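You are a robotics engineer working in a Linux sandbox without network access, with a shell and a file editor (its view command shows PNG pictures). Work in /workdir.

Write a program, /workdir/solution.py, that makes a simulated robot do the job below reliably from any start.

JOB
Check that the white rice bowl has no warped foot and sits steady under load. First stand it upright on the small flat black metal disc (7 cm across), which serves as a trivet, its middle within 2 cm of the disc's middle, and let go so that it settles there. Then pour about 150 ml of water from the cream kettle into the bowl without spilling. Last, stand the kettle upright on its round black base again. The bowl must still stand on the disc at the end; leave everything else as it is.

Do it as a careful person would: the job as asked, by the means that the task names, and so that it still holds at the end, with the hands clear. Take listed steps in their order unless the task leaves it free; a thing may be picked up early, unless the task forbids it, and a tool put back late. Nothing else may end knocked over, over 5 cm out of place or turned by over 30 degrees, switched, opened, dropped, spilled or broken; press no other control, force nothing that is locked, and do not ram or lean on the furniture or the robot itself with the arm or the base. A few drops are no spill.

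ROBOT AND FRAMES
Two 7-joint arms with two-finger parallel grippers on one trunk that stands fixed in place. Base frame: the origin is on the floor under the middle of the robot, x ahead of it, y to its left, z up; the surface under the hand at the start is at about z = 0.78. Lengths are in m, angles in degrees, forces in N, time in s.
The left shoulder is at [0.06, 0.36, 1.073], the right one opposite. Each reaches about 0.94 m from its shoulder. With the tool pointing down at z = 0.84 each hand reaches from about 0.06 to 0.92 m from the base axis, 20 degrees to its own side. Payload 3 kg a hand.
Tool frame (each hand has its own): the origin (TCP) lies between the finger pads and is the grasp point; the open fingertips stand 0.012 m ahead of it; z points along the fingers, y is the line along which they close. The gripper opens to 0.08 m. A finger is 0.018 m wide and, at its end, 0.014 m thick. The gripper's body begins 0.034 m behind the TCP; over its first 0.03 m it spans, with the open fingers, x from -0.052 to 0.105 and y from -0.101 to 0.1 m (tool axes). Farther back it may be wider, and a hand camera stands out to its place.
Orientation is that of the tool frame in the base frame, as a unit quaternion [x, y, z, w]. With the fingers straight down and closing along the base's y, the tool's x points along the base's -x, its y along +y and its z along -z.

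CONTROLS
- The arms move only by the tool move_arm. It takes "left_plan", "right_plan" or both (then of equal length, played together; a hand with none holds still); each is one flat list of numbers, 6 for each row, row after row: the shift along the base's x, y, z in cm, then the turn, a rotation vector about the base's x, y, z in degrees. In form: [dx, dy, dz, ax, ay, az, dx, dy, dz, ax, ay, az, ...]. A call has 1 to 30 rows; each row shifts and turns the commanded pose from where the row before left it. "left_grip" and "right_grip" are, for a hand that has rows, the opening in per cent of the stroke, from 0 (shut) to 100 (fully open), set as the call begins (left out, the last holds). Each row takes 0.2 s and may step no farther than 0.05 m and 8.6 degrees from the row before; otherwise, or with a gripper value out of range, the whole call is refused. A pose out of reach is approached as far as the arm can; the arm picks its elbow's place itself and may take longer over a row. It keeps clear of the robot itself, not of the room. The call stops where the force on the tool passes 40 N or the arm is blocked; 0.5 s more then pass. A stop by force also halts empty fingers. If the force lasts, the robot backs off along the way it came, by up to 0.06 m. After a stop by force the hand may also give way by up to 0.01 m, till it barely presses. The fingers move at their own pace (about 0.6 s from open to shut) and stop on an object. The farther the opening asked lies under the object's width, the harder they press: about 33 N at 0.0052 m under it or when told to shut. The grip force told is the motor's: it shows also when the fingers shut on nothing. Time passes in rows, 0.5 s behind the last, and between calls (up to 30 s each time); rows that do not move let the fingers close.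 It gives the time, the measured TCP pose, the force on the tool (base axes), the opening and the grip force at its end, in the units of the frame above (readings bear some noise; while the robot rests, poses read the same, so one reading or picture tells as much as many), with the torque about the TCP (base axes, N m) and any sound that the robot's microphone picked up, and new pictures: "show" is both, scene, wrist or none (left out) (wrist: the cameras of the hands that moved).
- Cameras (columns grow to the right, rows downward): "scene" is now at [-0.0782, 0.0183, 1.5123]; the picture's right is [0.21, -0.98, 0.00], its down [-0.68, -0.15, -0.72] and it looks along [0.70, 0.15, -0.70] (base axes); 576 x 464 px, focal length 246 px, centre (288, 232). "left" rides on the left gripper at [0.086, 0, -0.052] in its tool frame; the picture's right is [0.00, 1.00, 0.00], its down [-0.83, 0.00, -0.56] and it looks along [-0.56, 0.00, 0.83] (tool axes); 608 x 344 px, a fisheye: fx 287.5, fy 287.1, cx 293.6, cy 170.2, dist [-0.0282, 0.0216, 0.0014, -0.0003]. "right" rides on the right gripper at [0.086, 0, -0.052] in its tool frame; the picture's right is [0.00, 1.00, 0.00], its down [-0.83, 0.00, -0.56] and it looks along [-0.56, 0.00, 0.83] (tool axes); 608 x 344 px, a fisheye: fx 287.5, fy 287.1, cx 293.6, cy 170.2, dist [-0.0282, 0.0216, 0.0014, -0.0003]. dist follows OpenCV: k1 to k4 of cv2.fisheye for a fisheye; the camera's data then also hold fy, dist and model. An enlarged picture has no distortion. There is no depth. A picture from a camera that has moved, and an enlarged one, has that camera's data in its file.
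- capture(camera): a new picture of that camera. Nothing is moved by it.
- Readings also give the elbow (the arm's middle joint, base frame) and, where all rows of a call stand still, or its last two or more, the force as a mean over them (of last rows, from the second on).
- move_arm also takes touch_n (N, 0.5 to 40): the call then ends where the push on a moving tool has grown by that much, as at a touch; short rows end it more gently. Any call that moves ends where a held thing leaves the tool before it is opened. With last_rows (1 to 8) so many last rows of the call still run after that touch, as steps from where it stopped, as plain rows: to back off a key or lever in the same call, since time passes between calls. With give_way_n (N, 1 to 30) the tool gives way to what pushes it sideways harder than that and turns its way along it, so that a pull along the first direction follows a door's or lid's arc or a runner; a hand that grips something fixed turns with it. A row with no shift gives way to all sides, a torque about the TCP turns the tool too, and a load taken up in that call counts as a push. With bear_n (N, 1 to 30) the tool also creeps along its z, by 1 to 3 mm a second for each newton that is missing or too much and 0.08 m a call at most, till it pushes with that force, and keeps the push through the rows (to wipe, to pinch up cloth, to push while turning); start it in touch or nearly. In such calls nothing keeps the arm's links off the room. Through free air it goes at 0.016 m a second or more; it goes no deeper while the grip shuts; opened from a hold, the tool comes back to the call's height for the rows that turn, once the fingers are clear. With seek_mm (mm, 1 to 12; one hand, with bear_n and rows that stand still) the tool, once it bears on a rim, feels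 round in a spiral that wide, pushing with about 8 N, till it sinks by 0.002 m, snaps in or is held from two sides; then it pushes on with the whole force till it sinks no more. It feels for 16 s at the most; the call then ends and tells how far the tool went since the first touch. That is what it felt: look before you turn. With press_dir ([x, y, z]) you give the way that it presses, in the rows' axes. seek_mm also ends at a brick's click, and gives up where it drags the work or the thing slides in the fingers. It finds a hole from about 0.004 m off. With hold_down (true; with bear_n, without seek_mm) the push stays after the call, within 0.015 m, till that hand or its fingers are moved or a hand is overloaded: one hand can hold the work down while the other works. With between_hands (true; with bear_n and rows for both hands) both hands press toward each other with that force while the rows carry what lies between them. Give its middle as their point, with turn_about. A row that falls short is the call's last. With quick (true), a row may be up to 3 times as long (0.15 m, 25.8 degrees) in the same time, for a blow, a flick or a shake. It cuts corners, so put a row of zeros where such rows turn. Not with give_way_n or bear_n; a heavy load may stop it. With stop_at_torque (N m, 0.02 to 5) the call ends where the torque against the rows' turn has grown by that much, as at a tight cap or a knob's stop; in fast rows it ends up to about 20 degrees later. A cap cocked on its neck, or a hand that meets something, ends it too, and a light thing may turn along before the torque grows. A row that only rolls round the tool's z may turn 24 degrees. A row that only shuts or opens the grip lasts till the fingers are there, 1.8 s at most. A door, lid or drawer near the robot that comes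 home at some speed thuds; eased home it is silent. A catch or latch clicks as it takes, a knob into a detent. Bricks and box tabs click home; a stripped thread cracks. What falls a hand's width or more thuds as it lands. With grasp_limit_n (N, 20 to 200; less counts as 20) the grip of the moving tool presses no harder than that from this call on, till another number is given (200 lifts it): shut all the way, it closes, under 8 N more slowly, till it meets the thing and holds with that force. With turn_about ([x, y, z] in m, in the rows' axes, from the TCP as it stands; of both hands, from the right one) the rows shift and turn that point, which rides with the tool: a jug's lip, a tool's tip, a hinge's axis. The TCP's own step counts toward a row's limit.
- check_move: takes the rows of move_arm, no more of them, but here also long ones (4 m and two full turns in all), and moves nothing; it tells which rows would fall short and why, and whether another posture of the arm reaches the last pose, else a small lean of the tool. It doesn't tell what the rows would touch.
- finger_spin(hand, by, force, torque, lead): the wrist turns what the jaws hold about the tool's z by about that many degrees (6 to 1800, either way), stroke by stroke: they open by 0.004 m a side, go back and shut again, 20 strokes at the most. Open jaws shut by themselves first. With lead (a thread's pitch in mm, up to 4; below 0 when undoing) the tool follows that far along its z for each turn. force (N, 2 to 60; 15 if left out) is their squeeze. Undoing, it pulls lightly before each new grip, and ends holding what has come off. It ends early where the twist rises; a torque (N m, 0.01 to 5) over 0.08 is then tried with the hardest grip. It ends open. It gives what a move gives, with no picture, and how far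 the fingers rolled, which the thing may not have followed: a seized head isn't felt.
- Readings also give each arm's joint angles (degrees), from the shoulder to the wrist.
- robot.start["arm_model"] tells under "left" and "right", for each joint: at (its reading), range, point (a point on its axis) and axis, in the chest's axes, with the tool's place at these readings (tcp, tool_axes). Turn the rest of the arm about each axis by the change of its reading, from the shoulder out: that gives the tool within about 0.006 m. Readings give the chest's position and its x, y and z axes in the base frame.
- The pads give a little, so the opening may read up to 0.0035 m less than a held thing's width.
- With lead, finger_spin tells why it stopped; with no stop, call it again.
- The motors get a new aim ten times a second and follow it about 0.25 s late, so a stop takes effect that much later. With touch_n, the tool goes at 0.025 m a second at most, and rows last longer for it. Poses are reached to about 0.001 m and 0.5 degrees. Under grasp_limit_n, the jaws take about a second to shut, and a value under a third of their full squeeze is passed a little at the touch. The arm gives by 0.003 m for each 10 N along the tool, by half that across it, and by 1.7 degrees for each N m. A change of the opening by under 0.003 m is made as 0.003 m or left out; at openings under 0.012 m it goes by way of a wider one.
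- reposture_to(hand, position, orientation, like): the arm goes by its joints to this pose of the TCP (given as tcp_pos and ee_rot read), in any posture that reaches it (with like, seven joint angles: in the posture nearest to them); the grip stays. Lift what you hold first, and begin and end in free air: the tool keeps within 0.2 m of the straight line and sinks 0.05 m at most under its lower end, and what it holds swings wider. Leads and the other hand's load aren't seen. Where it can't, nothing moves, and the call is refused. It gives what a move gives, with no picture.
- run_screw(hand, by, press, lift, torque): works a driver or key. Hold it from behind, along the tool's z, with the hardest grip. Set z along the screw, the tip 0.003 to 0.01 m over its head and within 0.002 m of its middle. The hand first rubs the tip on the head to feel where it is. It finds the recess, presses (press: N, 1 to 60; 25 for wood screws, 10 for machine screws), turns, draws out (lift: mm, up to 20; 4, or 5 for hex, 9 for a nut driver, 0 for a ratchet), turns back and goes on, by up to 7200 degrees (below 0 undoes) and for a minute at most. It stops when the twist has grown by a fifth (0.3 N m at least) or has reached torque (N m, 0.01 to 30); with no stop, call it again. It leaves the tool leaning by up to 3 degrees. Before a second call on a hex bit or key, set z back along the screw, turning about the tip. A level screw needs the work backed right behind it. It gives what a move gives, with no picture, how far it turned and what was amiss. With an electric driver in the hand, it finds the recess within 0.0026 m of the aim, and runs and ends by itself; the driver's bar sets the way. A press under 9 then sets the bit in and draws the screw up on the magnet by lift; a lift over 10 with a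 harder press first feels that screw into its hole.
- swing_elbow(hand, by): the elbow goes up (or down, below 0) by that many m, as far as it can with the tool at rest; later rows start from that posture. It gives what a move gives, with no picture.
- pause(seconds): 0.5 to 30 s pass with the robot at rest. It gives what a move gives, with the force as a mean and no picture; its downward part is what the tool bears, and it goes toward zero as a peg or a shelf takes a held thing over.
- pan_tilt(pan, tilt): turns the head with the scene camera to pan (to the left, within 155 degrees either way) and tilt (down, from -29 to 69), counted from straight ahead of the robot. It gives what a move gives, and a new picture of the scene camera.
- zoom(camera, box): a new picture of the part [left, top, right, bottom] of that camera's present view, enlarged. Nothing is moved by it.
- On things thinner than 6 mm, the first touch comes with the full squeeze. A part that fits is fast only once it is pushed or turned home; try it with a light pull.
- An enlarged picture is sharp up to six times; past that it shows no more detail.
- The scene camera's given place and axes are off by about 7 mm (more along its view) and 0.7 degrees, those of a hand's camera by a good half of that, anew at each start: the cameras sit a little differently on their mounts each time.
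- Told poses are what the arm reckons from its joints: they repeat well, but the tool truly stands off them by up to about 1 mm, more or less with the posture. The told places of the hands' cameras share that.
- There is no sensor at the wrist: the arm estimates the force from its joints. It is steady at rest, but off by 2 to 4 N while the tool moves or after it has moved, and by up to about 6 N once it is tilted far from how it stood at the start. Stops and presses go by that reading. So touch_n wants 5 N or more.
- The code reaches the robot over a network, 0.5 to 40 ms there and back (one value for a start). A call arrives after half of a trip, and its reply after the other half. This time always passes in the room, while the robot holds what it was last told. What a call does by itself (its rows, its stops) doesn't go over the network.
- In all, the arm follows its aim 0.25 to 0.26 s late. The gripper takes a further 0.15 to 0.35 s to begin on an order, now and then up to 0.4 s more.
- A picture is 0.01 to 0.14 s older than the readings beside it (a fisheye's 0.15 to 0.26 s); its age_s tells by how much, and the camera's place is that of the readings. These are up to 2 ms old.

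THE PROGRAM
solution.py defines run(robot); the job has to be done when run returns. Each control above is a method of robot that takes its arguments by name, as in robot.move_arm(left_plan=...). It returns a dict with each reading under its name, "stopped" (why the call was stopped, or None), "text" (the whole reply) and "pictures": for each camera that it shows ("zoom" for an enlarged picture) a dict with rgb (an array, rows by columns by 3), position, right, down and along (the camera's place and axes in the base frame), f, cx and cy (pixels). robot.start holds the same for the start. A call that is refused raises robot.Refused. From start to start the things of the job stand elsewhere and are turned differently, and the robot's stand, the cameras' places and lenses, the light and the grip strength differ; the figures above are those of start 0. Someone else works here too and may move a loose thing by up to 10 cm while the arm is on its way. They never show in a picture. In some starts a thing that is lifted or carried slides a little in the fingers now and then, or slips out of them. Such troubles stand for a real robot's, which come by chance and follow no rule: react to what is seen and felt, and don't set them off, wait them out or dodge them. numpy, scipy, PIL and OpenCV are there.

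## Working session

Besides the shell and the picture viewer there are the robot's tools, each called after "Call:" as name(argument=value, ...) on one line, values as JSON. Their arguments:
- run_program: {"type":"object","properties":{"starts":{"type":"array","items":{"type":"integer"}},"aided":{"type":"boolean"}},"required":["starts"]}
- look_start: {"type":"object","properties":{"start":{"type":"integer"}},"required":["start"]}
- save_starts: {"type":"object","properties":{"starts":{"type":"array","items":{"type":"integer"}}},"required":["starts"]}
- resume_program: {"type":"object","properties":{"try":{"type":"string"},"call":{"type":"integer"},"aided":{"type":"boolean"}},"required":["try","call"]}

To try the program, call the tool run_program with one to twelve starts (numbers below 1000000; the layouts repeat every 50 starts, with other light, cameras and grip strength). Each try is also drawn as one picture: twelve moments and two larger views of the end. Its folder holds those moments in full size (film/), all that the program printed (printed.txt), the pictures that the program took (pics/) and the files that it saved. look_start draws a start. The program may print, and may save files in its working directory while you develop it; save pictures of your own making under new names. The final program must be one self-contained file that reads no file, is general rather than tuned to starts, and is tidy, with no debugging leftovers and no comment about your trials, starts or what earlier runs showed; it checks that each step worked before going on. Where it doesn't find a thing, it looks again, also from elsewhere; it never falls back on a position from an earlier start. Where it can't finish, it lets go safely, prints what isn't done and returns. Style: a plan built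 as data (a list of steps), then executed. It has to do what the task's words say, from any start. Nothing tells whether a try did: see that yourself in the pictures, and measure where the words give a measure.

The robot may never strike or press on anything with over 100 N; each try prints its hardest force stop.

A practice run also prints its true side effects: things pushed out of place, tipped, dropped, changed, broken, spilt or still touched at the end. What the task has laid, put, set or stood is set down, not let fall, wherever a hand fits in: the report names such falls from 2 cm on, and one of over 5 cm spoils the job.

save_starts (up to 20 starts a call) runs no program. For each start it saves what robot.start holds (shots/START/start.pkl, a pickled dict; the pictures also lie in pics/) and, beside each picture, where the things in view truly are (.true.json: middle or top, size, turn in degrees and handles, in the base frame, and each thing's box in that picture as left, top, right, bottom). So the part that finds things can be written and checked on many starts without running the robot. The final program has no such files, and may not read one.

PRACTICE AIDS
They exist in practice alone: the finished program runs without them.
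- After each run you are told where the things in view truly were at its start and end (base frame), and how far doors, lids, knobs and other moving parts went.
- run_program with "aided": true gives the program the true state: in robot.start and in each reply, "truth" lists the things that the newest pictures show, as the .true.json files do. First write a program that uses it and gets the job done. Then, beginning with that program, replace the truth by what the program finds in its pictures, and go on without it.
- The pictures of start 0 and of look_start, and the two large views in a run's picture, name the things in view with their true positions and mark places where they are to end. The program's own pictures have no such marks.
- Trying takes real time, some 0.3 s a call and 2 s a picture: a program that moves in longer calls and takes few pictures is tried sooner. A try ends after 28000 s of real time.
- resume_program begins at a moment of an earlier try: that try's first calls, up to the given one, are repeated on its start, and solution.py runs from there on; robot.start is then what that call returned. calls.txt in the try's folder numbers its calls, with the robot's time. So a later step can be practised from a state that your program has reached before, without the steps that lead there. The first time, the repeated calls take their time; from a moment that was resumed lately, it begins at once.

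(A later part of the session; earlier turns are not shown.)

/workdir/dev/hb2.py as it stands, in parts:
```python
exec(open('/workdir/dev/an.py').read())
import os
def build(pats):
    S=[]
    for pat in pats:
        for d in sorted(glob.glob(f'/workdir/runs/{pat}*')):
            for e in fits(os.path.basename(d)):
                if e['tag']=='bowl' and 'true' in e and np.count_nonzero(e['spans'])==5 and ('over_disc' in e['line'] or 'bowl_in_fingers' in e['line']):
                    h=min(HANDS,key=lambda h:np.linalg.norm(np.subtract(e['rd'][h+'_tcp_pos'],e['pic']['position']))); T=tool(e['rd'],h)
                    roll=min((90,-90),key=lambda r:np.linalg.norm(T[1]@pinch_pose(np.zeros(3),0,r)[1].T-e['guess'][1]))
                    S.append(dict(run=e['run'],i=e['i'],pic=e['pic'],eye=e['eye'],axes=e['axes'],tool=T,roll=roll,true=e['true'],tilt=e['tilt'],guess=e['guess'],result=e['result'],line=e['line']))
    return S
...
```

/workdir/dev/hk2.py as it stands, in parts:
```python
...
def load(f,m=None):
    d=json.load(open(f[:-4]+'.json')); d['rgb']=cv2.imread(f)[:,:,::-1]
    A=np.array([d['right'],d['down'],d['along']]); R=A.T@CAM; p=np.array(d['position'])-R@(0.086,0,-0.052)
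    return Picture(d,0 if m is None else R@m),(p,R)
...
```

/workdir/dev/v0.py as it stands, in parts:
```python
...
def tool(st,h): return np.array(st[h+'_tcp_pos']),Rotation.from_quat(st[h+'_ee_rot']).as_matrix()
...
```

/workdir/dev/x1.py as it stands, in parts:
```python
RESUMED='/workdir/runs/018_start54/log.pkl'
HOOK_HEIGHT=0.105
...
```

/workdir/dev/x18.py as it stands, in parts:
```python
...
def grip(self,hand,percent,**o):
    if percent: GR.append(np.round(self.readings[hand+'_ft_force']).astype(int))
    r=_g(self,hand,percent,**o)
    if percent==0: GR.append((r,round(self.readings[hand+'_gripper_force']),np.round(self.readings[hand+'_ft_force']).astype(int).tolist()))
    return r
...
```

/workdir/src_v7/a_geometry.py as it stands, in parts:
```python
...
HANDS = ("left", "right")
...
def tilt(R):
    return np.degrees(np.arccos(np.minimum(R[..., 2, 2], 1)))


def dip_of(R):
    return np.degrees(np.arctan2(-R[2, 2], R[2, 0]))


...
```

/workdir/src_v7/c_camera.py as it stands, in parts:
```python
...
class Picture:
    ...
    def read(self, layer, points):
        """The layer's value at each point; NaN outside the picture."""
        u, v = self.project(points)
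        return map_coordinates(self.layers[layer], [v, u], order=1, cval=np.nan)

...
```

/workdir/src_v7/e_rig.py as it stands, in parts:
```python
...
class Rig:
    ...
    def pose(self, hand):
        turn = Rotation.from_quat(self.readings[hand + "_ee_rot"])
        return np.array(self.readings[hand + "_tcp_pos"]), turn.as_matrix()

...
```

```bash
cd /workdir; export OMP_NUM_THREADS=1; cat > dev/hk3.py <<'E'
exec(open('/workdir/dev/an.py').read())
for pat in sys.argv[1:]:
  for d in sorted(glob.glob(f'/workdir/runs/{pat}*')):
    if not os.path.exists(d+'/log.pkl'): continue
    try: G=log(os.path.basename(d))
    except Exception: continue
    out=[]
    for e in G['log']:
        if e['tag']=='kettle' and 'tip' in e['line'] and e['T'] and 'kettle' in e['T'] and 'rd' in e:
            h=min(HANDS,key=lambda h:np.linalg.norm(np.subtract(e['rd'][h+'_tcp_pos'],e['pic']['position'])))
            dip=dip_of(tool(e['rd'],h)[1])
            if dip>80: out.append('%.0f:%.0f/%.0f q%.0f'%(dip,tilt(e['result'][1])-dip,e['T']['kettle']['tilt']-dip,100*e['result'][2])); g=e['rd'][h+'_gripper_force']
    if out and float(out[-1].split(':')[0])>85: print(os.path.basename(d),'g%.0f'%g,'  '.join(out))
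E
python dev/hk3.py 02 03 04 05 2>&1 | cut -c1-260 | tail -25
```

```text
036_start129 g0 81:-4/-4 q51  84:-6/-8 q54  86:-7/-8 q46  88:-10/-12 q41  90:-10/-13 q41  92:-12/-16 q37  94:-12/-16 q36  95:-12/-16 q34  87:-8/-12 q43  90:-11/-14 q36  93:-12/-16 q36  94:-13/-16 q34  95:-12/-16 q36  96:-11/-16 q36  96:-12/-16 q36
036_start130 g5 81:-4/-5 q54  84:-7/-9 q43  87:-7/-9 q45  90:-8/-9 q47  92:-8/-10 q47  93:-8/-10 q47
036_start131 g18 82:-3/-5 q49  85:-4/-7 q48  87:-6/-8 q46  89:-7/-9 q45  90:-6/-9 q44
036_start132 g0 81:-2/-5 q53  83:-5/-8 q49  85:-6/-9 q49  87:-10/-11 q41  89:-10/-13 q40  90:-11/-15 q39  91:-13/-15 q38  92:-13/-16 q40  93:-13/-16 q42  94:-13/-16 q42  82:-5/-7 q52  85:-6/-10 q50  87:-10/-11 q43  90:-12/-15 q39  92:-13/-16 q41  92:-13/-16 q4
036_start134 g20 81:-4/-5 q59  83:-4/-4 q59  85:-5/-6 q60  86:-5/-7 q58  88:-7/-8 q56  89:-7/-9 q55  90:-8/-9 q53  91:-8/-9 q52  83:-7/-8 q55  86:-7/-8 q54  88:-7/-8 q56  89:-7/-8 q54  90:-7/-9 q52  91:-7/-9 q54  92:-7/-9 q52
036_start135 g0 81:-4/-5 q56  84:-6/-9 q54  86:-8/-9 q51  89:-11/-12 q47  91:-13/-15 q41  94:-14/-16 q41  96:-13/-16 q38  97:-14/-16 q39
036_start136 g1 81:-5/-8 q47  84:-5/-10 q44  87:-8/-12 q39  90:-8/-12 q39  93:-10/-12 q36  95:-8/-12 q39
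036_start138 g8 82:-4/-4 q45  85:-7/-7 q47  87:-8/-8 q51  89:-8/-9 q52  90:-9/-9 q52  91:-8/-9 q52
036_start139 g1 80:-3/-3 q49  82:-4/-7 q48  84:-5/-7 q47  85:-8/-10 q42  86:-9/-8 q37  88:-9/-14 q40  89:-11/-14 q35  89:-11/-12 q35  90:-13/-15 q35  91:-14/-15 q37  92:-13/-16 q37  93:-14/-16 q36  81:-3/-7 q46  83:-6/-9 q41  87:-7/-13 q42  90:-11/-14 q35  91:
037_start113 g1 81:-4/-5 q60  84:-7/-9 q58  86:-9/-10 q55  88:-11/-12 q48  90:-12/-14 q46  92:-13/-16 q41  93:-13/-15 q41  94:-13/-15 q41
037_start133 g0 81:-3/-4 q41  83:-6/-8 q43  86:-6/-10 q38  88:-8/-11 q36  89:-10/-12 q33  91:-12/-15 q28  93:-12/-16 q28  94:-12/-15 q27  96:-12/-16 q29
040_start102 g0 81:-4/-6 q54  84:-7/-7 q45  87:-8/-11 q48  89:-11/-13 q38  92:-12/-15 q41  94:-12/-15 q40  81:-4/-6 q44  82:-5/-6 q39  83:-5/-7 q45  85:-7/-9 q43  86:-7/-10 q39  87:-8/-12 q38  89:-9/-13 q38  90:-10/-15 q37  91:-12/-15 q37  92:-13/-16 q39  93:-
040_start125 g1 81:-4/-4 q32  81:-4/-6 q37  81:-4/-5 q39  81:-5/-5 q36  82:-6/-6 q39  83:-6/-7 q37  83:-6/-8 q37  84:-9/-8 q38  85:-8/-9 q39  86:-7/-11 q36  87:-9/-11 q33  88:-10/-12 q36  88:-9/-13 q34  89:-11/-13 q33  90:-11/-14 q36  90:-11/-13 q35
041_start121 g0 81:-5/-5 q37  83:-7/-8 q37  85:-8/-9 q36  87:-10/-11 q33  88:-11/-11 q32  89:-11/-14 q31  91:-13/-16 q31  92:-14/-16 q29  93:-13/-16 q26  81:-6/-6 q43  84:-8/-9 q37  87:-10/-12 q36  90:-12/-14 q27  91:-13/-14 q28  92:-12/-16 q28  93:-12/-16 q28
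041_start156 g1 81:-4/-5 q51  84:-6/-8 q43  86:-8/-9 q38  89:-10/-13 q36  91:-11/-15 q33  93:-12/-15 q33  95:-12/-15 q32  96:-12/-15 q32
041_start159 g2 81:-4/-6 q56  84:-7/-9 q49  86:-9/-10 q47  89:-10/-13 q42  91:-11/-14 q38  93:-11/-15 q40  81:-6/-7 q50  84:-7/-10 q48  87:-10/-12 q43  90:-11/-14 q42  91:-10/-14 q40  92:-11/-14 q37  93:-11/-14 q41  94:-11/-14 q38
041_start163 g23 82:-4/-4 q61  85:-5/-7 q61  87:-7/-8 q63  88:-7/-9 q62  88:-7/-8 q62
041_start171 g16 82:-3/-5 q33  83:-4/-5 q35  84:-4/-6 q32  85:-5/-7 q32  85:-7/-7 q31  82:-4/-5 q34  84:-4/-6 q34  84:-5/-6 q31  85:-7/-7 q30  86:-7/-8 q33  87:-7/-9 q29  88:-8/-9 q29
041_start175 g0 81:-5/-5 q44  83:-7/-8 q45  85:-8/-9 q43  86:-9/-11 q42  87:-10/-11 q39  89:-11/-14 q35  90:-12/-14 q34  91:-13/-16 q34  92:-13/-16 q32  92:-14/-16 q31  93:-14/-16 q31  81:-6/-7 q45  84:-8/-9 q43  87:-11/-11 q37  90:-12/-16 q33  91:-13/-15 q34 
046_start102 g2 81:-5/-8 q52  84:-7/-9 q46  87:-8/-10 q50  90:-8/-10 q45  92:-8/-10 q47
046_start121 g1 81:-3/-5 q43  83:-5/-8 q39  85:-7/-9 q31  86:-1/-8 q16  87:-9/-12 q25  89:-4/-15 q19  90:-8/-16 q25  91:-9/-16 q25  91:-14/-16 q21  92:-10/-15 q24  93:-10/-16 q26  94:-10/-16 q27
046_start44 g26 82:-4/-4 q60  85:-6/-7 q58  87:-8/-8 q56  89:-7/-9 q53  90:-8/-9 q54
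048_start153 g27 82:-8/-9 q53  85:-8/-8 q54  88:-8/-9 q53
049_start170 g0 81:-11/-13 q45  84:-13/-16 q46  87:-14/-16 q47  90:-14/-16 q47  93:-14/-16 q45  96:-14/-17 q45
049_start181 g4 81:-4/-5 q56  83:-6/-8 q54  87:-8/-10 q54  89:-8/-9 q56  92:-8/-10 q55  93:-9/-11 q56
```

```bash
cd /workdir && md5sum solution.py && wc -l solution.py src/*.py && ls && cat src/g_job.py
```

```text
9fc7a09d36ebbf22890be42b63c07582  solution.py
  1350 solution.py
   166 src/a_geometry.py
   179 src/b_arm.py
   107 src/c_camera.py
   187 src/d_things.py
   108 src/e_rig.py
   109 src/f_routes.py
   484 src/g_job.py
  2690 total
build.sh
dev
pics
runs
shots
solution.py
solution_v6.txt
src
src_v1
src_v2
src_v3
src_v4
src_v5
src_v6
src_v7
start0
# ---------------------------------------------------------------- the job

HEAD_POSES = [(5, 45), (25, 50), (-15, 50), (5, 62)]
LEANING = 30                                    # how far a bowl may lean once it has been put down badly
DRY_DIP, LAST_DIP = 64, 106                     # the hand's dips between which the kettle pours
# Where to stop pouring for 150 ml: a pool looks smaller while it first fills, and larger while it is topped up.
FIRST_LEVEL, LAST_LEVEL = 135, 163
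LEAST_ML = 138
ATTEMPTS = 12


class Job:
    """The steps of the job. Each checks its own result and raises Trouble if it is not there."""

    def __init__(self, robot):
        self.rig = Rig(robot)
        self.scene = SimpleNamespace()  # where the things were last seen
        self.hand = self.way = None     # the working hand, and its way with the bowl or the kettle
        self.trail = []                 # that hand's poses since it left its home pose
        self.load, self.mark = None, 0  # what it holds, and how long the trail was when it took that
        self.hang = None                # the pose of the held kettle in the tool frame
        self.tilts = []                 # the kettle's tilt at each pose of the trail
        self.handled = False            # whether the bowl has been lifted
        self.placed = False             # whether it stands well on the disc
        self.water = 0.0                # the ml in it
        self.seated = True              # whether the kettle stands well on its base

    # ------------------------------------------------------------ there and back

    def go(self, *poses, **options):
        for pose in poses:
            self.trail.append(self.rig.pose(self.hand))
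            self.rig.move(self.hand, pose, **options)

    def feel_for(self, pose, name):
        self.trail.append(self.rig.pose(self.hand))
        touched = self.rig.move(self.hand, pose, step=0.01, touch_n=8)
        if touched and np.linalg.norm(self.rig.pose(self.hand)[0] - pose[0]) > 0.006:
            raise Trouble(f"the hand touched something on its way to the {name}")

    def go_back(self, mark=0, **options):
        """Retraces the trail down to a mark, leaving out poses that the arm cannot take again."""
        while back := self.trail[mark:]:
            try:
                self.rig.move(self.hand, *back[::-1], **options)
                del self.trail[mark:]
            except Trouble as trouble:
                nearest = np.argmin([unlike(self.rig.pose(self.hand), pose) for pose in back])
                del self.trail[mark + nearest:]
                if not isinstance(trouble, OutOfReach):
                    raise

    def go_home(self):
        self.go_back()
        self.rig.straighten(self.hand)

    def let_go(self):
        """Sets down what the hand holds, where it came from, and takes the hand home."""
        if self.load == "kettle":
            self.lower_kettle()
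        elif self.load == "bowl":
            if self.rig.opening(self.hand) > 0.002:
                self.go_back(self.mark, step=0.02, turn=4)
                self.lower_bowl(raised(self.rig.pose(self.hand), -CARRY_HEIGHT - 0.005))
            self.release_bowl()
        else:
            self.rig.grip(self.hand, 60)
        self.go_home()

    # ------------------------------------------------------------ looking round

    def clear_view(self):
        for hand in HANDS:
            p, home = self.rig.pose(hand)[0], home_pose(hand)
            if apart(p, home[0]) > 0.02:
                self.rig.move(hand, (np.array([0.38, p[1], home[0][2]]), home[1]), home, step=0.04)
            self.rig.straighten(hand)

    def survey(self):
        """Finds the things with the head, which turns elsewhere while one of them is missing."""
        rig, scene = self.rig, self.scene
        for pan, down in HEAD_POSES:
            rig.turn_head(pan, down)
            view = Overview(rig.head)
            self.placed = self.placed and self.bowl_stands()
            if not self.placed:
                disc = self.find(view, "disc", TABLE)
                bowl = self.find(view, "bowl", TABLE + (0 if disc else DISC_HEIGHT), tip=LEANING * self.handled)
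                covered = bowl and self.handled and apart(bowl[0], scene.disc) < 0.11
                if not bowl or not (disc or covered):
                    continue
                scene.bowl, scene.disc = bowl[0], disc[0] if disc else scene.disc
            kettle = self.find(view, "kettle", SEAT, yaws=range(0, 360, 60), turn=35)
            if kettle:
                self.note_kettle(kettle)
                scene.urn, scene.clutter, scene.eye = next(view.candidates("urn")), view.clutter(), rig.head.eye
                return
        raise Trouble("the bowl, the disc or the kettle is not to be seen")

    def find(self, view, name, z, **freedom):
        """The pose of a thing at the first likely place that a close look bears out."""
        for place in view.candidates(name):
            with suppress(Trouble):
                return self.rig.spot(name, at_height(place, z), 0.04, **freedom)
        return None

    def bowl_stands(self):
        """Whether the head still sees the bowl where it was stood on the disc."""
        with suppress(Trouble):
            return apart(self.rig.spot("bowl", self.scene.bowl, 0.02, tip=10)[0], self.scene.bowl) < 0.012
        return False

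    def bowl_picture(self):
        return self.rig.zoom(self.scene.bowl + 0.04 * UP, 0.1)

    def bowl_by_head(self, reach):
        """The pose of the bowl on the disc, with its distance from its size."""
        return locate("bowl", self.bowl_picture(), self.scene.bowl, reach, depth=HEAD_DEPTH, tip=10)

    def note_kettle(self, pose):
        self.scene.kettle, self.scene.spout = pose[0], bearing(pose[1][:, 0])

    def look_at_kettle(self, reach, turn):
        """Finds the standing kettle anew with the hand's camera, and returns the picture."""
        picture = self.rig.look(self.hand)
        self.note_kettle(locate("kettle", picture, self.scene.kettle, reach, 0.6, yaw=self.scene.spout, turn=turn))
        return picture

    # ------------------------------------------------------------ the bowl

    def crossing_price(self, way):
        """What it costs to carry the bowl across the disc to the place where the hand looks for it."""
        toward_camera = tool_axes(way.last_yaw, PINCH_DIP, way.roll)[..., 0]
        return 0.1 * (1 + toward_camera @ unit(self.scene.bowl - self.scene.disc))

    def pick_bowl(self):
        """Looks at the bowl twice on the way in, pinches its wall and lifts it."""
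        rig, scene = self.rig, self.scene
        choices = [{"hand": hand, "roll": roll} for hand in HANDS for roll in (90, -90)]
        way = self.way = best_way(rig, scene, bowl_route, choices, BOWL_BOUNDS, price=self.crossing_price)
        hand = self.hand = way.hand
        pinch = pinch_pose(scene.bowl, way.yaw, way.roll)
        wall = pinch[0] - scene.bowl
        self.go(raised(pinch, 0.2), backed(pinch, 0.11), grip=50)
        unsure = {"depth": 0.025, "tip": LEANING, "visible": 0.7} if self.handled else {}
        seen = locate("bowl", rig.look(hand), scene.bowl, 0.06, **unsure)[0]
        if self.handled or apart(seen, scene.bowl) < HEAD_ERROR:    # else someone has moved it meanwhile
            error = at_height(seen - scene.bowl, 0)
            rig.true_head(error)
            scene.disc = scene.disc + error
        self.go(backed(pinch_pose(seen, way.yaw, way.roll), 0.045))
        foot, axes = locate("bowl", rig.look(hand), seen, 0.015, **unsure or {"depth": 0.015, "tip": 12})
        scene.bowl = foot + axes @ wall - wall
        self.feel_for(pinch_pose(scene.bowl, way.yaw, way.roll), "bowl")
        if not 0.002 < rig.grip(hand, 0) < 0.012:
            raise Trouble("the fingers missed the bowl's wall")
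        self.load, self.mark, self.handled = "bowl", len(self.trail), True
        rig.move(hand, *bowl_route(scene, way)["lift"].poses, step=0.01)

    def bowl_in_fingers(self, picture):
        if self.rig.opening(self.hand) < 0.002:
            raise Trouble("the bowl has slipped out of the fingers")
        return held_bowl(picture, self.rig.pose(self.hand), self.way.roll)

    def carry_bowl(self):
        """Brings the bowl beside the disc. The hand goes higher by as much as the bowl slides down in it."""
        for place, axes in bowl_route(self.scene, self.way)["carry"].poses:
            foot = self.bowl_in_fingers(self.rig.look(self.hand))[0]
            here = raised(self.rig.pose(self.hand), TABLE + CARRY_HEIGHT - foot[2])
            self.go(here, (at_height(place, here[0][2]), axes), step=0.02, turn=4)

    def look_for_disc(self):
        """Finds the disc past the held bowl, from higher up if the bowl hides it. Returns the picture."""
        for reach in (0.06, 0.07, 0.08):
            picture = self.rig.look(self.hand)
            with suppress(Trouble):
                self.scene.disc = locate("disc", picture, self.scene.disc, reach, visible=0.7)[0]
                return picture
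            self.go(raised(self.rig.pose(self.hand), 0.025), step=0.012)
        raise Trouble("the disc is not where it should be")

    def place_bowl(self):
        """Sets the bowl down on the disc by touch, lets go and looks how it has settled."""
        rig, scene, hand = self.rig, self.scene, self.hand
        picture = self.look_for_disc()
        self.go(self.over_disc(picture), step=0.012, turn=3)
        over = self.over_disc(rig.look(hand))
        self.go(over, step=0.012, turn=3)
        height = self.lower_bowl(raised(over, -CARRY_HEIGHT))
        self.release_bowl()
        scene.bowl, axes = locate("bowl", rig.look(hand), scene.disc + DISC_HEIGHT * UP, 0.025, depth=0.02, tip=15)
        if apart(scene.bowl, scene.disc) > 0.012 or tilt(axes) > 10 or height < 0.006:
            raise Trouble("the bowl does not stand well on the disc")
        self.go_home()
        rig.true_head(scene.bowl - self.bowl_by_head(HEAD_ERROR)[0])
        self.placed = True

    def over_disc(self, picture):
        """The tool's pose that holds the bowl level over the disc, however it hangs in the fingers."""
        p, R = self.rig.pose(self.hand)
        foot, axes = self.bowl_in_fingers(picture)
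        level = swing(axes[:, 2], UP)
        return at_height(self.scene.disc, TABLE + CARRY_HEIGHT) + level @ (p - foot), level @ R

    def lower_bowl(self, down):
        """Lowers the bowl till it bears on something. Tells how far above the aim that was."""
        self.rig.move(self.hand, down, step=0.003, touch_n=5)
        return self.rig.pose(self.hand)[0][2] - down[0][2]

    def release_bowl(self):
        rig, hand = self.rig, self.hand
        there = rig.pose(hand)
        rig.grip(hand, 40)
        self.load = None
        self.trail[1:] = [raised(there, 0.2)]
        rig.move(hand, backed(there, 0.04), step=0.012)
        rig.move(hand, backed(there, 0.11))

    def check_bowl(self):
        if not self.placed:
            raise Trouble("the bowl has left its place on the disc")

    # ------------------------------------------------------------ turning the kettle

    def turning_price(self, way):
        """What it costs to turn the kettle, on its base and in the air, and to draw it nearer."""
        twist = np.abs(wrap(way.spout - self.scene.spout)) * (1 if self.seated else 100)
        return 0.001 * (twist + np.abs(way.wait_yaw - way.spout) + np.abs(way.last_turn)) + 150 * way.nearer

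    def plan_pouring(self):
        self.way = best_way(self.rig, self.scene, kettle_route, [{"hand": hand} for hand in HANDS],
                            {"spout": (-60, 60), **KETTLE_BOUNDS}, (160, 12), self.turning_price)

    def turn_kettle(self):
        """Turns the kettle by its handle if there is room for that, else by the lid's knob. The knob may slip
        in the fingers and drag the base, so the more strokes it has taken, the less room will do."""
        for strokes in range(30):
            left = wrap(self.way.spout - self.scene.spout)
            if abs(left) < 3 or not self.seated:
                return
            choices = [{"hand": hand, "hold": hold, "by": np.clip(left, -longest, longest)}
                       for hand in HANDS for hold, longest in HOLDS]
            self.stroke(best_way(self.rig, self.scene, stroke_route, choices, STROKE_BOUNDS,
                                 price=lambda way: (1 + strokes / 3) * (way.hold is knob_pose)))
        raise Trouble("the kettle does not turn on its base")

    def stroke(self, way):
        """Looks at the kettle twice on the way in, turns it and looks how far it has followed."""
        rig, scene = self.rig, self.scene
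        hand = self.hand = way.hand
        for stage, doubt in enumerate([(0.04, 15), (0.012, 0)]):
            self.go(stroke_route(scene, way)["approach"].poses[stage], grip=60)
            self.look_at_kettle(*doubt)
        legs = stroke_route(scene, way)
        hold, *arc = legs["turn"].poses
        self.feel_for(hold, "kettle")
        if not 0.015 < rig.grip(hand, 0) < 0.03:
            raise Trouble("the fingers missed the kettle")
        self.trail[1:] = legs["leave"].poses[::-1]
        rig.move(hand, *arc, turn=4)
        rig.grip(hand, 60)
        self.go_back(1)
        scene.spout += way.by / 2
        self.look_at_kettle(0.015, abs(way.by) / 2 + 8)
        self.go_home()

    # ------------------------------------------------------------ pouring

    def plan_again(self):
        """Fits the way to the kettle as it now stands, and looks at bowl and base while nothing hides them."""
        self.check_bowl()
        rig, scene = self.rig, self.scene
        self.way = best_way(rig, scene, kettle_route, [{"hand": self.way.hand, "spout": scene.spout}],
                            KETTLE_BOUNDS, (120, 8), self.turning_price, guess=self.way)
        scene.bowl_by_head, scene.base_by_head = self.bowl_by_head(0.015), rig.spot("base", scene.kettle, 0.03)[0]

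    def face_handle(self):
        scene, self.hand = self.scene, self.way.hand
        self.go(*kettle_route(scene, self.way)["approach"].poses, grip=70)
        self.look_at_kettle(0.04, 15)
        self.go(backed(hook_pose(scene.kettle, scene.spout), HOOK_BACK))
        if not self.rig.reaches(self.hand, [backed(hook_pose(scene.kettle, scene.spout), -0.002)]):
            self.draw_kettle()

    def draw_kettle(self):
        """Pinches the handle's bar and draws the kettle a little nearer. Its base comes along."""
        rig, scene, hand = self.rig, self.scene, self.hand
        pinch = backed(hook_pose(scene.kettle, scene.spout), -BAR[0] - HOOK_OUT)
        self.feel_for(pinch, "handle")
        rig.grip(hand, 0)
        rig.move(hand, backed(pinch, DRAW), step=0.002)
        rig.grip(hand, 70)
        self.go_back(len(self.trail) - 1, step=0.012)
        self.look_at_kettle(DRAW + 0.01, 10)

    def lift_kettle(self):
        """Shuts the fingers behind the handle, so that its bar is caught however weak their grip is."""
        rig, scene, hand = self.rig, self.scene, self.hand
        scene.base = locate("base", self.look_at_kettle(0.012, 6), scene.kettle, 0.03, visible=0.6)[0]
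        self.way.spout, self.way.nearer = scene.spout, 0
        self.feel_for(hook_pose(scene.kettle, scene.spout), "handle")
        rig.grip(hand, 0, grasp_limit_n=20, give_way_n=6)
        if rig.grip(hand, 0, grasp_limit_n=200) > 0.004:
            raise Trouble("the fingers did not shut behind the handle")
        self.load, self.mark, self.seated = "kettle", len(self.trail), False
        wedged = rig.pose(hand)[0], tool_axes(scene.spout, -WEDGED)
        rig.move(hand, wedged, raised(wedged, 0.04), step=0.006, turn=1.5)
        self.look_at_load()
        rig.move(hand, kettle_route(scene, self.way)["lift"].poses[-1], step=0.02, turn=3)

    def look_at_load(self, picture=None, quick=False):
        """Notes how the kettle hangs. If it has slid far it would swing freely, and must be taken anew."""
        self.hang = held_kettle(picture or self.rig.look(self.hand), self.rig.pose(self.hand), quick)
        if slide_of(self.hang) > 0.02:
            raise Trouble("the kettle has slid in the hand")

    def kettle_axes(self):
        return self.rig.pose(self.hand)[1] @ self.hang[1]

    def carry_kettle(self):
        """Brings the lip over the bowl, and makes sure that the bowl has not stirred meanwhile."""
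        self.go(*kettle_route(self.scene, self.way)["carry"].poses, step=0.02, turn=3)
        self.look_at_load()
        self.tip(35, step=0.02, turn=3)
        self.tip(46, step=0.015, turn=2)
        foot, axes = self.scene.bowl_by_head
        match = fit(self.bowl_picture(), bowl_model, lambda dx, dy: (foot + vectors(dx, dy, 0.0), axes), [0.002] * 2)
        accepted("bowl", match, 0.7)

    def tip(self, dip, **pace):
        """Tips the hand with the kettle's lip over the bowl, and sees how the kettle hangs then."""
        rig, hand = self.rig, self.hand
        del self.tilts[len(self.trail):]
        self.tilts += [tilt(self.kettle_axes())] * (len(self.trail) + 1 - len(self.tilts))
        self.go(pour_pose(self.scene.bowl, self.way.wait_yaw + self.way.last_turn, dip, self.hang),
                show="wrist", **pace)
        self.look_at_load(rig.picture(hand), quick=True)

    def gauge(self):
        return water_in(self.bowl_picture(), self.scene.bowl_by_head)

    def pour(self):
        """Pours, tips back, measures the still pool, and tops it up if it is short."""
        dry_dip = DRY_DIP
        for _ in range(4):
            self.pour_to(np.clip(self.water + 45, FIRST_LEVEL, LAST_LEVEL), dry_dip)
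            dry_dip = dip_of(self.rig.pose(self.hand)[1]) - 2
            dry = np.flatnonzero(np.array(self.tilts) < tilt(self.kettle_axes()) - 5)
            self.go_back(max([self.mark + 2, *dry]), step=0.02, turn=3.5)
            self.rig.rest(4)
            self.look_at_load(quick=True)
            self.water = self.gauge()
            if self.water >= LEAST_ML:
                return
        raise Trouble(f"only {self.water:.0f} ml are in the bowl")

    def pour_to(self, level, dry_dip):
        """Tips the kettle on whenever the water runs too slowly, till the pool is about to reach the level.
        Up to dry_dip no water is expected."""
        rig, hand = self.rig, self.hand
        flow, settled = 0, True
        for _ in range(150):
            dip, missing, then = dip_of(rig.pose(hand)[1]), level - self.water, rig.readings["t"]
            if flow >= missing or dip > LAST_DIP:
                return
            if flow > missing / 6 or not settled:
                settled = True
                rig.rest(0.5)
            else:
                settled = self.water == 0 or dip < dry_dip - 3
                self.tip(dip + np.clip(max(dry_dip - dip, missing / 45), 0.8, 3), step=0.01, turn=1.5)
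            lapse = rig.readings["t"] - then
            water = self.gauge() or self.water + flow * lapse
            flow, self.water = (flow + (water - self.water) / lapse) / 2, water

    # ------------------------------------------------------------ putting the kettle back

    def return_kettle(self):
        """Looks whether the base has been moved, sets the kettle on it and checks its seat."""
        rig, scene = self.rig, self.scene
        if len(self.trail) > self.mark + 1:
            self.go_back(self.mark + 1, step=0.02, turn=3.5)
            with suppress(Trouble):
                shift = rig.spot("base", scene.base_by_head, 0.11)[0] - scene.base_by_head
                if np.linalg.norm(shift) > 0.004:
                    scene.base = scene.base + shift
        self.lower_kettle()
        scene.kettle = scene.base
        picture = self.look_at_kettle(0.02, 8)
        if apart(scene.kettle, locate("base", picture, scene.base, 0.02, visible=0.6)[0]) > 0.008:
            raise Trouble("the kettle does not stand well on its base")
        self.seated = True
        self.go_back()

    def lower_kettle(self):
        """Stands the held kettle on its base, lets go and backs off."""
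        rig, hand, scene = self.rig, self.hand, self.scene
        self.go_back(self.mark, step=0.02, turn=3)
        for height, pace in ((0.02, {"step": 0.012}), (-0.015, {"step": 0.003, "touch_n": 12})):
            self.hang = usual_hang(0)
            with suppress(Trouble):
                self.look_at_load()
            R = swing(self.kettle_axes()[:, 2], UP) @ rig.pose(hand)[1]
            p = scene.base + height * UP - R @ self.hang[0]
            rig.move(hand, (at_height(p, max(p[2], rig.pose(hand)[0][2] - 0.05)), R), (p, R), turn=2, **pace)
        hook = rig.pose(hand)[0], tool_axes(scene.spout, 0)
        rig.move(hand, hook, turn=1.5)
        rig.grip(hand, 70)
        self.load = None
        del self.trail[self.mark - 1:]
        rig.move(hand, backed(hook, HOOK_BACK), step=0.012)


# ---------------------------------------------------------------- the plan

def always(job):
    return True


def hand_out(job):
    return bool(job.trail)


def bowl_astray(job):
    return not job.placed


def water_short(job):
    return job.water < LEAST_ML


def kettle_astray(job):
    return not job.seated


def kettle_wanted(job):
    return water_short(job) or kettle_astray(job)


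LET_GO = ("let go and take the hand back", Job.let_go, hand_out)
PLAN = [  # what is to be done, how, and when it is still needed
    LET_GO,
    ("clear the view of the counter", Job.clear_view, always),
    ("find the things", Job.survey, bowl_astray),
    ("pick up the bowl", Job.pick_bowl, bowl_astray),
    ("carry the bowl to the disc", Job.carry_bowl, bowl_astray),
    ("stand the bowl on the disc", Job.place_bowl, bowl_astray),
    ("look at the things again", Job.survey, always),
    ("check that the bowl stands on the disc", Job.check_bowl, always),
    ("choose a hand and a way for the kettle", Job.plan_pouring, kettle_wanted),
    ("turn the kettle's handle toward that hand", Job.turn_kettle, kettle_wanted),
    ("look at the turned kettle", Job.survey, kettle_wanted),
    ("fit the way to the turned kettle", Job.plan_again, kettle_wanted),
    ("bring the hand to the kettle's handle", Job.face_handle, kettle_wanted),
    ("lift the kettle", Job.lift_kettle, kettle_wanted),
    ("carry the kettle to the bowl", Job.carry_kettle, water_short),
    ("pour 150 ml into the bowl", Job.pour, water_short),
    ("stand the kettle on its base", Job.return_kettle, kettle_astray),
    ("look at the result", Job.survey, always),
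    ("check that the bowl still stands on the disc", Job.check_bowl, always),
]
GOALS = [("standing the bowl on the disc", bowl_astray), ("pouring 150 ml into the bowl", water_short),
         ("standing the kettle on its base", kettle_astray), ("taking the hand clear", hand_out)]


def carry_out(job, plan):
    """Runs the steps that are still needed. Tells whether all of them worked."""
    for name, step, needed in plan:
        try:
            if needed(job):
                step(job)
        except (Trouble, job.rig.robot.Refused) as trouble:
            print(f"Could not {name}: {trouble}.")
            return False
    return True


def run(robot):
    job = Job(robot)
    if any(carry_out(job, PLAN) for _ in range(ATTEMPTS)):
        print(f"Done: the bowl stands on the disc with about {job.water:.0f} ml, the kettle on its base.")
    else:
        carry_out(job, [LET_GO])
        print("Not done:", "; ".join(goal for goal, missed in GOALS if missed(job)) or "the last check")
```

```bash
cd /workdir && cat src/c_camera.py src/d_things.py
```

```text
# ---------------------------------------------------------------- pictures and outline fitting

class Picture:
    """A picture whose layers are read at points in space."""

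    def __init__(self, data, shift=0):
        self.data = data
        self.eye = np.array(data["position"]) + shift
        self.axes = np.array([data["right"], data["down"], data["along"]])
        rgb = cv2.GaussianBlur(np.asarray(data["rgb"], np.float32), (0, 0), 0.6)
        grey, logs = rgb.mean(2), np.log(cv2.GaussianBlur(rgb, (0, 0), 0.8) + 20)
        bright = grey / np.percentile(grey, 80)
        warm, green = logs[..., 0] - logs[..., 2], logs[..., 1] - logs[..., ::2].mean(2)
        # The tint is the warmth of what is nearly white. Any strong colour, blue too, counts as warm.
        tint, greenness = (layer - np.median(layer[bright > 0.8]) for layer in (warm, green))
        tint[np.hypot(tint + 0.04, 1.5 * greenness) > 0.16] = 0.12
        self.layers = {"bright": bright, "red": logs[..., 0], "warm": warm, "green": green, "tint": tint}

    def project(self, points):
        data = self.data
        x, y, z = np.moveaxis((points - self.eye) @ self.axes.T, -1, 0)
        if data.get("model") == "fisheye":
            out = np.hypot(x, y) + 1e-9
            angle = np.arctan2(out, z)
            scale = angle * np.polyval([*data["dist"][::-1], 1], angle ** 2) / out
        else:
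            scale = 1 / np.maximum(z, 1e-3)
        return data["cx"] + data["f"] * x * scale, data["cy"] + data.get("fy", data["f"]) * y * scale

    def read(self, layer, points):
        """The layer's value at each point; NaN outside the picture."""
        u, v = self.project(points)
        return map_coordinates(self.layers[layer], [v, u], order=1, cval=np.nan)

    def box(self, centre, radius):
        """The part of the picture that holds a ball."""
        u, v = self.project(centre)
        half = radius * self.data["f"] / ((centre - self.eye) @ self.axes[2])
        height, width = self.layers["bright"].shape
        box = np.clip([u - 1.25 * half, v - half, u + 1.25 * half, v + half], 0, [width, height] * 2)
        return [int(edge) for edge in box]


def polyline(corners, count):
    """Evenly spaced points along a line through the corners, and its direction at them."""
    corners = np.array(corners, float)
    run = np.concatenate([[0], np.cumsum(np.linalg.norm(np.diff(corners, axis=0), axis=1))])
    at = (np.arange(count) + 0.5) / count * run[-1]
    before, after = (np.stack([np.interp(at + d, run, c) for c in corners.T], 1) for d in (-5e-4, 5e-4))
    return (before + after) / 2, after - before


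def edge(corners, count, eye, inside):
    """Points along a line, and the normals that lead away from the inside as the eye sees it."""
    points, tangents = polyline(corners, count)
    normals = unit(np.cross(tangents, points - eye))
    return points, normals * np.sign((normals * (points - inside)).sum(1, keepdims=True))


def circle(radius, z, eye, count):
    return edge(ring(radius, z, 60)[np.arange(61) % 60], count, eye, z * UP)


def silhouette(profile, eye, count):
    """The outline of a convex round body, given as (radius, height) pairs."""
    points = np.concatenate([ring(r, z, 60) for r, z in profile])
    view = unit(points.mean(0) - eye)
    across = np.linalg.svd(view[None])[2][1:]
    flat = (points - eye) @ across.T / ((points - eye) @ view)[:, None]
    hull = cv2.convexHull(np.float32(1000 * flat), returnPoints=False)[:, 0]
    return edge(points[np.append(hull, hull[0])], count, eye, points.mean(0))


def where(outline, keep):
    chosen = keep(outline[0])
    return outline[0][chosen], outline[1][chosen]


def fit(picture, model, pose, spans, widths=(0.005, 0.002, 0.0007)):
    """Lays a model on a picture, from coarse to fine. model(eye) lists (outline, layer, step of the
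    layer along the normals); pose(*offsets) places it, for offsets within the spans. Returns the
    best pose and how well it matches, up to 1."""
    spans = np.array(spans, float)
    best, reach, free = 0 * spans, spans, np.count_nonzero(spans)
    for width in widths:
        p, R = pose(*best)
        eye = (picture.eye - p) @ R
        edges = model(eye)
        width = max(width, 1.3 * np.linalg.norm(eye) / picture.data["f"])

        def placed(points, offsets):
            p, R = pose(*offsets)
            return p[..., None, :] + points @ R.swapaxes(-1, -2)

        def match(*offsets):
            votes = np.concatenate([np.tanh((picture.read(layer, placed(points + width * normals, offsets))
                                             - picture.read(layer, placed(points - width * normals, offsets))) / step)
                                    for (points, normals), layer, step in edges], 1)
            return np.nansum(votes, 1) / np.maximum(np.isfinite(votes).sum(1), 0.6 * votes.shape[1])

        bounds = np.stack([np.maximum(best - reach, -spans), np.minimum(best + reach, spans)], 1)
        best, quality = search(match, bounds, 50 * free, 3 * free + 4, best)
        # The next round keeps each offset to where it moves the outline by a few widths.
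        rays = unit(placed(edges[0][0][0], (best + np.vstack([0 * spans, np.diag(spans)])).T) - picture.eye)
        moved = np.linalg.norm(rays[1:] - rays[0], axis=-1).mean(1) * np.linalg.norm(eye)
        reach = spans / np.maximum(moved / (2 * width), 1)
    return (*pose(*best), quality)
# ---------------------------------------------------------------- how the things look
# Each model is given about the middle of the thing's foot, the kettle's with its spout along x.

POOL = np.array([(0.024, 0.054, 5), (0.0348, 0.045, 26), (0.0466, 0.033, 88), (0.0514, 0.0275, 129),
                 (0.0546, 0.0216, 180), (0.0585, 0.012, 272)]).T    # radius, depth under the rim, ml
HANDLE = [(-0.068, 0, 0.178), (-0.1, 0, 0.181), (-0.113, 0, 0.173), (-0.121, 0, 0.162),
          (-0.126, 0, 0.065), (-0.117, 0, 0.0515), (-0.105, 0, 0.044), (-0.084, 0, 0.04)]
SWITCH = np.array([(0.107, -0.013, 0.022), (0.1255, -0.013, 0.021), (0.1255, 0.013, 0.021),
                   (0.107, 0.013, 0.022)]) @ spin(2, 120).T


def pads_model(eye):
    """The dark pads of the open fingers, in the tool frame."""
    corners = np.array([(0.009, 0.0405, 0.0089), (0.009, 0.0495, 0.0089), (0.009, 0.0495, -0.0056),
                        (0.009, 0.0396, -0.0146), (0.009, 0.0346, -0.0146)])
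    return [(edge(corners * (1, side, 1), 30, eye, (0.009, 0.04 * side, -0.005)), "bright", 0.4) for side in (1, -1)]


def bowl_model(eye):
    """Bluer inside than the counter, with a bright band for a rim."""
    outer, inner = circle(0.0652, 0.062, eye, 50), circle(0.0615, 0.061, eye, 50)
    return [(outer, "tint", 0.04), (outer, "bright", -0.08), (inner, "bright", 0.08)]


def disc_model(eye):
    return [(silhouette([(0.034, 0.007), (0.0347, 0.0127), (0.004, DISC_HEIGHT)], eye, 50), "bright", 0.5)]


def base_model(eye):
    """The front of the base, which a kettle on it does not hide."""
    outline = silhouette([(0.09, -0.016), (0.09, 0.005)], eye, 70)
    return [(where(outline, lambda p: p @ unit(eye * (1, 1, 0)) > -0.02), "bright", 0.5)]


def kettle_model(eye):
    """Both sides of the handle, the flanks, the lid, the black band round the foot and the switch."""
    bar, along = polyline(HANDLE, 36)
    across = unit(np.cross(along, bar - eye))
    body = silhouette([(0.08, 0.02), (0.061, 0.19)], eye, 70)
    return [((bar + 0.012 * across, across), "bright", 0.3), ((bar - 0.012 * across, -across), "bright", 0.3),
            (where(body, lambda p: abs(p[:, 2] - 0.105) < 0.078), "warm", -0.1),
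            (silhouette([(0.0595, 0.1978), (0.045, 0.2035), (0.02, 0.208)], eye, 50), "bright", 0.3),
            (where(circle(0.08, 0.02, eye, 60), lambda p: p @ unit(eye * (1, 1, 0)) > 0.04), "bright", -0.4),
            (edge(SWITCH, 30, eye, SWITCH.mean(0)), "bright", 0.3)]


def mount_error(picture, tool):
    """How far a hand camera sits from its told place (tool frame), by where it sees its own fingers."""
    p, R = tool
    seen, _, quality = fit(picture, pads_model, lambda *shift: (p - vectors(*shift) @ R.T, R), [0.012] * 3)
    return (p - seen) @ R if quality > 0.4 else np.zeros(3)


# Each thing's model, the least match that counts, and the height and radius of a ball round it.
LOOKS = {"bowl": (bowl_model, 0.27, 0.055, 0.08), "disc": (disc_model, 0.48, 0.01, 0.06),
         "base": (base_model, 0.35, 0.0, 0.11), "kettle": (kettle_model, 0.3, 0.11, 0.15)}


def best_match(name, picture, place, reach, depth=0, tip=0, yaw=0, turn=0):
    """The pose of a thing within reach of the place, and how well it matches. It may also be nearer
    or farther by depth, tipped by tip, and turned from yaw by turn."""
    model, _, height, _ = LOOKS[name]
    view = unit(place + height * UP - picture.eye)

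    def pose(dx, dy, along, about_x, about_y, by):
        R = spin(0, about_x) @ spin(1, about_y) @ spin(2, yaw + by)
        return place + vectors(dx, dy, height) + np.multiply.outer(along, view) - height * R[..., 2], R
    return fit(picture, model, pose, [reach, reach, depth, tip, tip, turn])


def best_of(matches):
    return max(matches, key=lambda match: match[2])


def accepted(name, match, visible=1.0):
    p, R, quality = match
    if quality < visible * LOOKS[name][1]:
        raise Trouble(f"the {name} is not where it should be")
    return p, R


def locate(name, picture, place, reach, visible=1.0, **freedom):
    return accepted(name, best_match(name, picture, place, reach, **freedom), visible)


def held_bowl(picture, tool, roll):
    """The pose of the bowl in the hand whose camera took the picture. It may have swung or slid."""
    wall, axes = pinch_pose(np.zeros(3), 0, roll)

    def pose(swung, leaning, dx, dy, dz):
        R = tool[1] @ spin(1, swung) @ spin(0, leaning) @ axes.T
        return tool[0] + vectors(dx, dy, dz + 0.009) @ tool[1].T - R @ wall, R
    match = fit(picture, bowl_model, pose, [20, 4, 0.007, 0.002, 0.015], (0.002, 0.001, 0.0007))
    return accepted("bowl", match, 0.8)


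def held_kettle(picture, tool, quick=False):
    """How the kettle hangs in the hand whose camera took the picture: its pose in the tool frame."""
    def match_near(lean, slide):
        def pose(more_lean, more_slide, swivel, roll, dy, dz):
            p, R = hooked_kettle(lean + more_lean, slide + more_slide, swivel, roll)
            return tool[0] + (p + vectors(0.0, dy, dz)) @ tool[1].T, tool[1] @ R
        return fit(picture, kettle_model, pose, [17, 0.026, 10] + ([0, 0, 0] if quick else [8, 0.004, 0.006]))
    guesses = [(-3, 0.018)] if quick else [(-3, 0.018), (3, 0.012), (-15, 0.045)]
    p, R = accepted("kettle", best_of(match_near(*guess) for guess in guesses), 0.5)
    return (p - tool[0]) @ tool[1], tool[1].T @ R


def water_in(picture, bowl):
    """The ml in a bowl at that pose, by the width of the bluer pool in it."""
    axis = bowl[1][:, 2]
    rim = bowl[0] + BOWL_HEIGHT * axis
    warm, red = (picture.read(layer, rim + ring(0.057, 0, 90)) for layer in ("warm", "red"))
    covered = (picture.layers["warm"] > np.nanpercentile(warm, 25) + 0.1) | (
        picture.layers["red"] < np.nanpercentile(red, 60) - 0.7)
    picture.layers["pool"] = np.where(cv2.dilate(np.uint8(covered), np.ones((7, 7))), np.nan,
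                                      cv2.GaussianBlur(picture.layers["warm"], (0, 0), 1.2))

    def votes(radius, dx, dy, width):
        centre = rim + 0.035 * (axis - UP) + vectors(dx, dy, 0.0) - np.interp(radius, *POOL[:2])[:, None] * axis
        outer, inner = (centre[:, None] + ring(1, 0, 90) * (radius + d)[:, None, None] for d in (width, -width))
        rays = picture.eye - outer
        through = outer + rays * ((rim - outer) @ axis / (rays @ axis))[..., None]
        step = np.tanh((picture.read("pool", outer) - picture.read("pool", inner)) / 0.04)
        return np.where(np.linalg.norm(through - rim, axis=-1) < 0.06, step, np.nan)

    def match(*pool):
        both = np.concatenate([votes(*pool, width) for width in (0.001, 0.0025)], 1)
        return np.nansum(both, 1) / np.maximum(np.isfinite(both).sum(1), 60)

    if np.isfinite(votes(np.array([0.052]), 0.0, 0.0, 0.001)).mean() < 0.2:
        raise Trouble("the inside of the bowl is hidden")
    best, quality = search(match, [POOL[0, [0, -1]], (-0.0015, 0.0015), (-0.0015, 0.0015)], 100, 6)
    return np.interp(best[0], POOL[0], POOL[2]) if quality > 0.35 else 0.0


# Where, seen along x, a thing shows (1) or does not show (-1) a kind of colour.
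SIGNS = {
    "bowl": [("pale", 1, ring(0.048, 0.058, 10)), ("pale", 1, ring(0.02, 0.05, 4)),
             ("pale", -1, ring(0.088, 0.05, 14))],
    "disc": [("dark", 1, ring(0.02, 0.014, 8)), ("dark", -1, ring(0.052, 0.008, 14))],
    "kettle": [("cream", 1, np.concatenate([ring(0.03, z, 4) for z in (0.04, 0.08, 0.12)])),
               ("cream", -1, np.array([(0, y, z) for y in (-0.095, 0.095) for z in (0.06, 0.14)])),
               ("dark", 1, ring(0.085, 0.015, 12)[4:9]), ("dark", 1, ring(0.03, 0.215, 5))],
    "urn": [("dark", 1, ring(0.11, 0.02, 18)[6:13]), ("dark", 1, ring(0.11, 0.07, 18)[6:13]),
            ("dark", -1, ring(0.15, 0.0, 18)[6:13]), ("dark", -1, ring(0.11, 0.14, 18)[7:12])]}


class Overview:
    """A picture of the whole counter, sorted by colour against the counter's own."""
    CORNER, CELL = np.array([0.26, -0.7, TABLE]), 0.008

    def __init__(self, picture):
        self.picture = picture
        self.grid = self.CORNER + self.CELL * vectors(*np.indices((90, 190)), 0)
        counter = {name: np.nanmedian(picture.read(name, self.grid[10:60, 50:140])) for name in picture.layers}
        bright = picture.layers["bright"] / counter["bright"]
        warm, green = (picture.layers[name] - counter[name] for name in ("warm", "green"))
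        cream = (bright > 0.55) & (abs(warm - 0.27) < 0.17) & (abs(green) < 0.1)
        kinds = {"dark": bright < 0.45, "cream": cream,
                 "pale": (bright > 0.7) & (abs(warm + 0.11) < 0.088) & (abs(green) < 0.04),
                 "plain": (abs(bright - 1) < 0.25) & (np.hypot(warm, green) < 0.06),
                 "coloured": (np.hypot(warm, 1.5 * green) > 0.25) & ~cream}
        picture.layers.update({name: np.float32(mask) for name, mask in kinds.items()})

    def candidates(self, name, count=3):
        """The places on the counter that look most like the thing's foot, best first."""
        places = self.grid[:, :165].reshape(-1, 3)
        facing = spin(2, bearing(places - self.picture.eye)).swapaxes(1, 2)
        score = sum(sign * np.nan_to_num(self.picture.read(kind, places[:, None] + points @ facing)).mean(1)
                    for kind, sign, points in SIGNS[name])
        for _ in range(count):
            best = places[score.argmax()]
            near = np.linalg.norm(places - best, axis=1) < 0.06
            yield places[near & (score > score.max() - 0.1)].mean(0)
            score[near] = -9

    def clutter(self):
        """Distance function of the coloured things of about a mug's height."""
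        taken = np.all([self.picture.read("coloured", self.grid + z * UP) > 0.5 for z in (0.02, 0.06)], 0)
        on_counter = np.maximum.accumulate(self.picture.read("plain", self.grid) > 0.9)
        free = distance_transform_edt(~(taken & on_counter)) * self.CELL

        def beside(x, y):
            cells = [(x - self.CORNER[0]) / self.CELL, (y - self.CORNER[1]) / self.CELL]
            return map_coordinates(free, cells, order=1, mode="nearest")
        return prism(beside, TABLE + 0.1)
```

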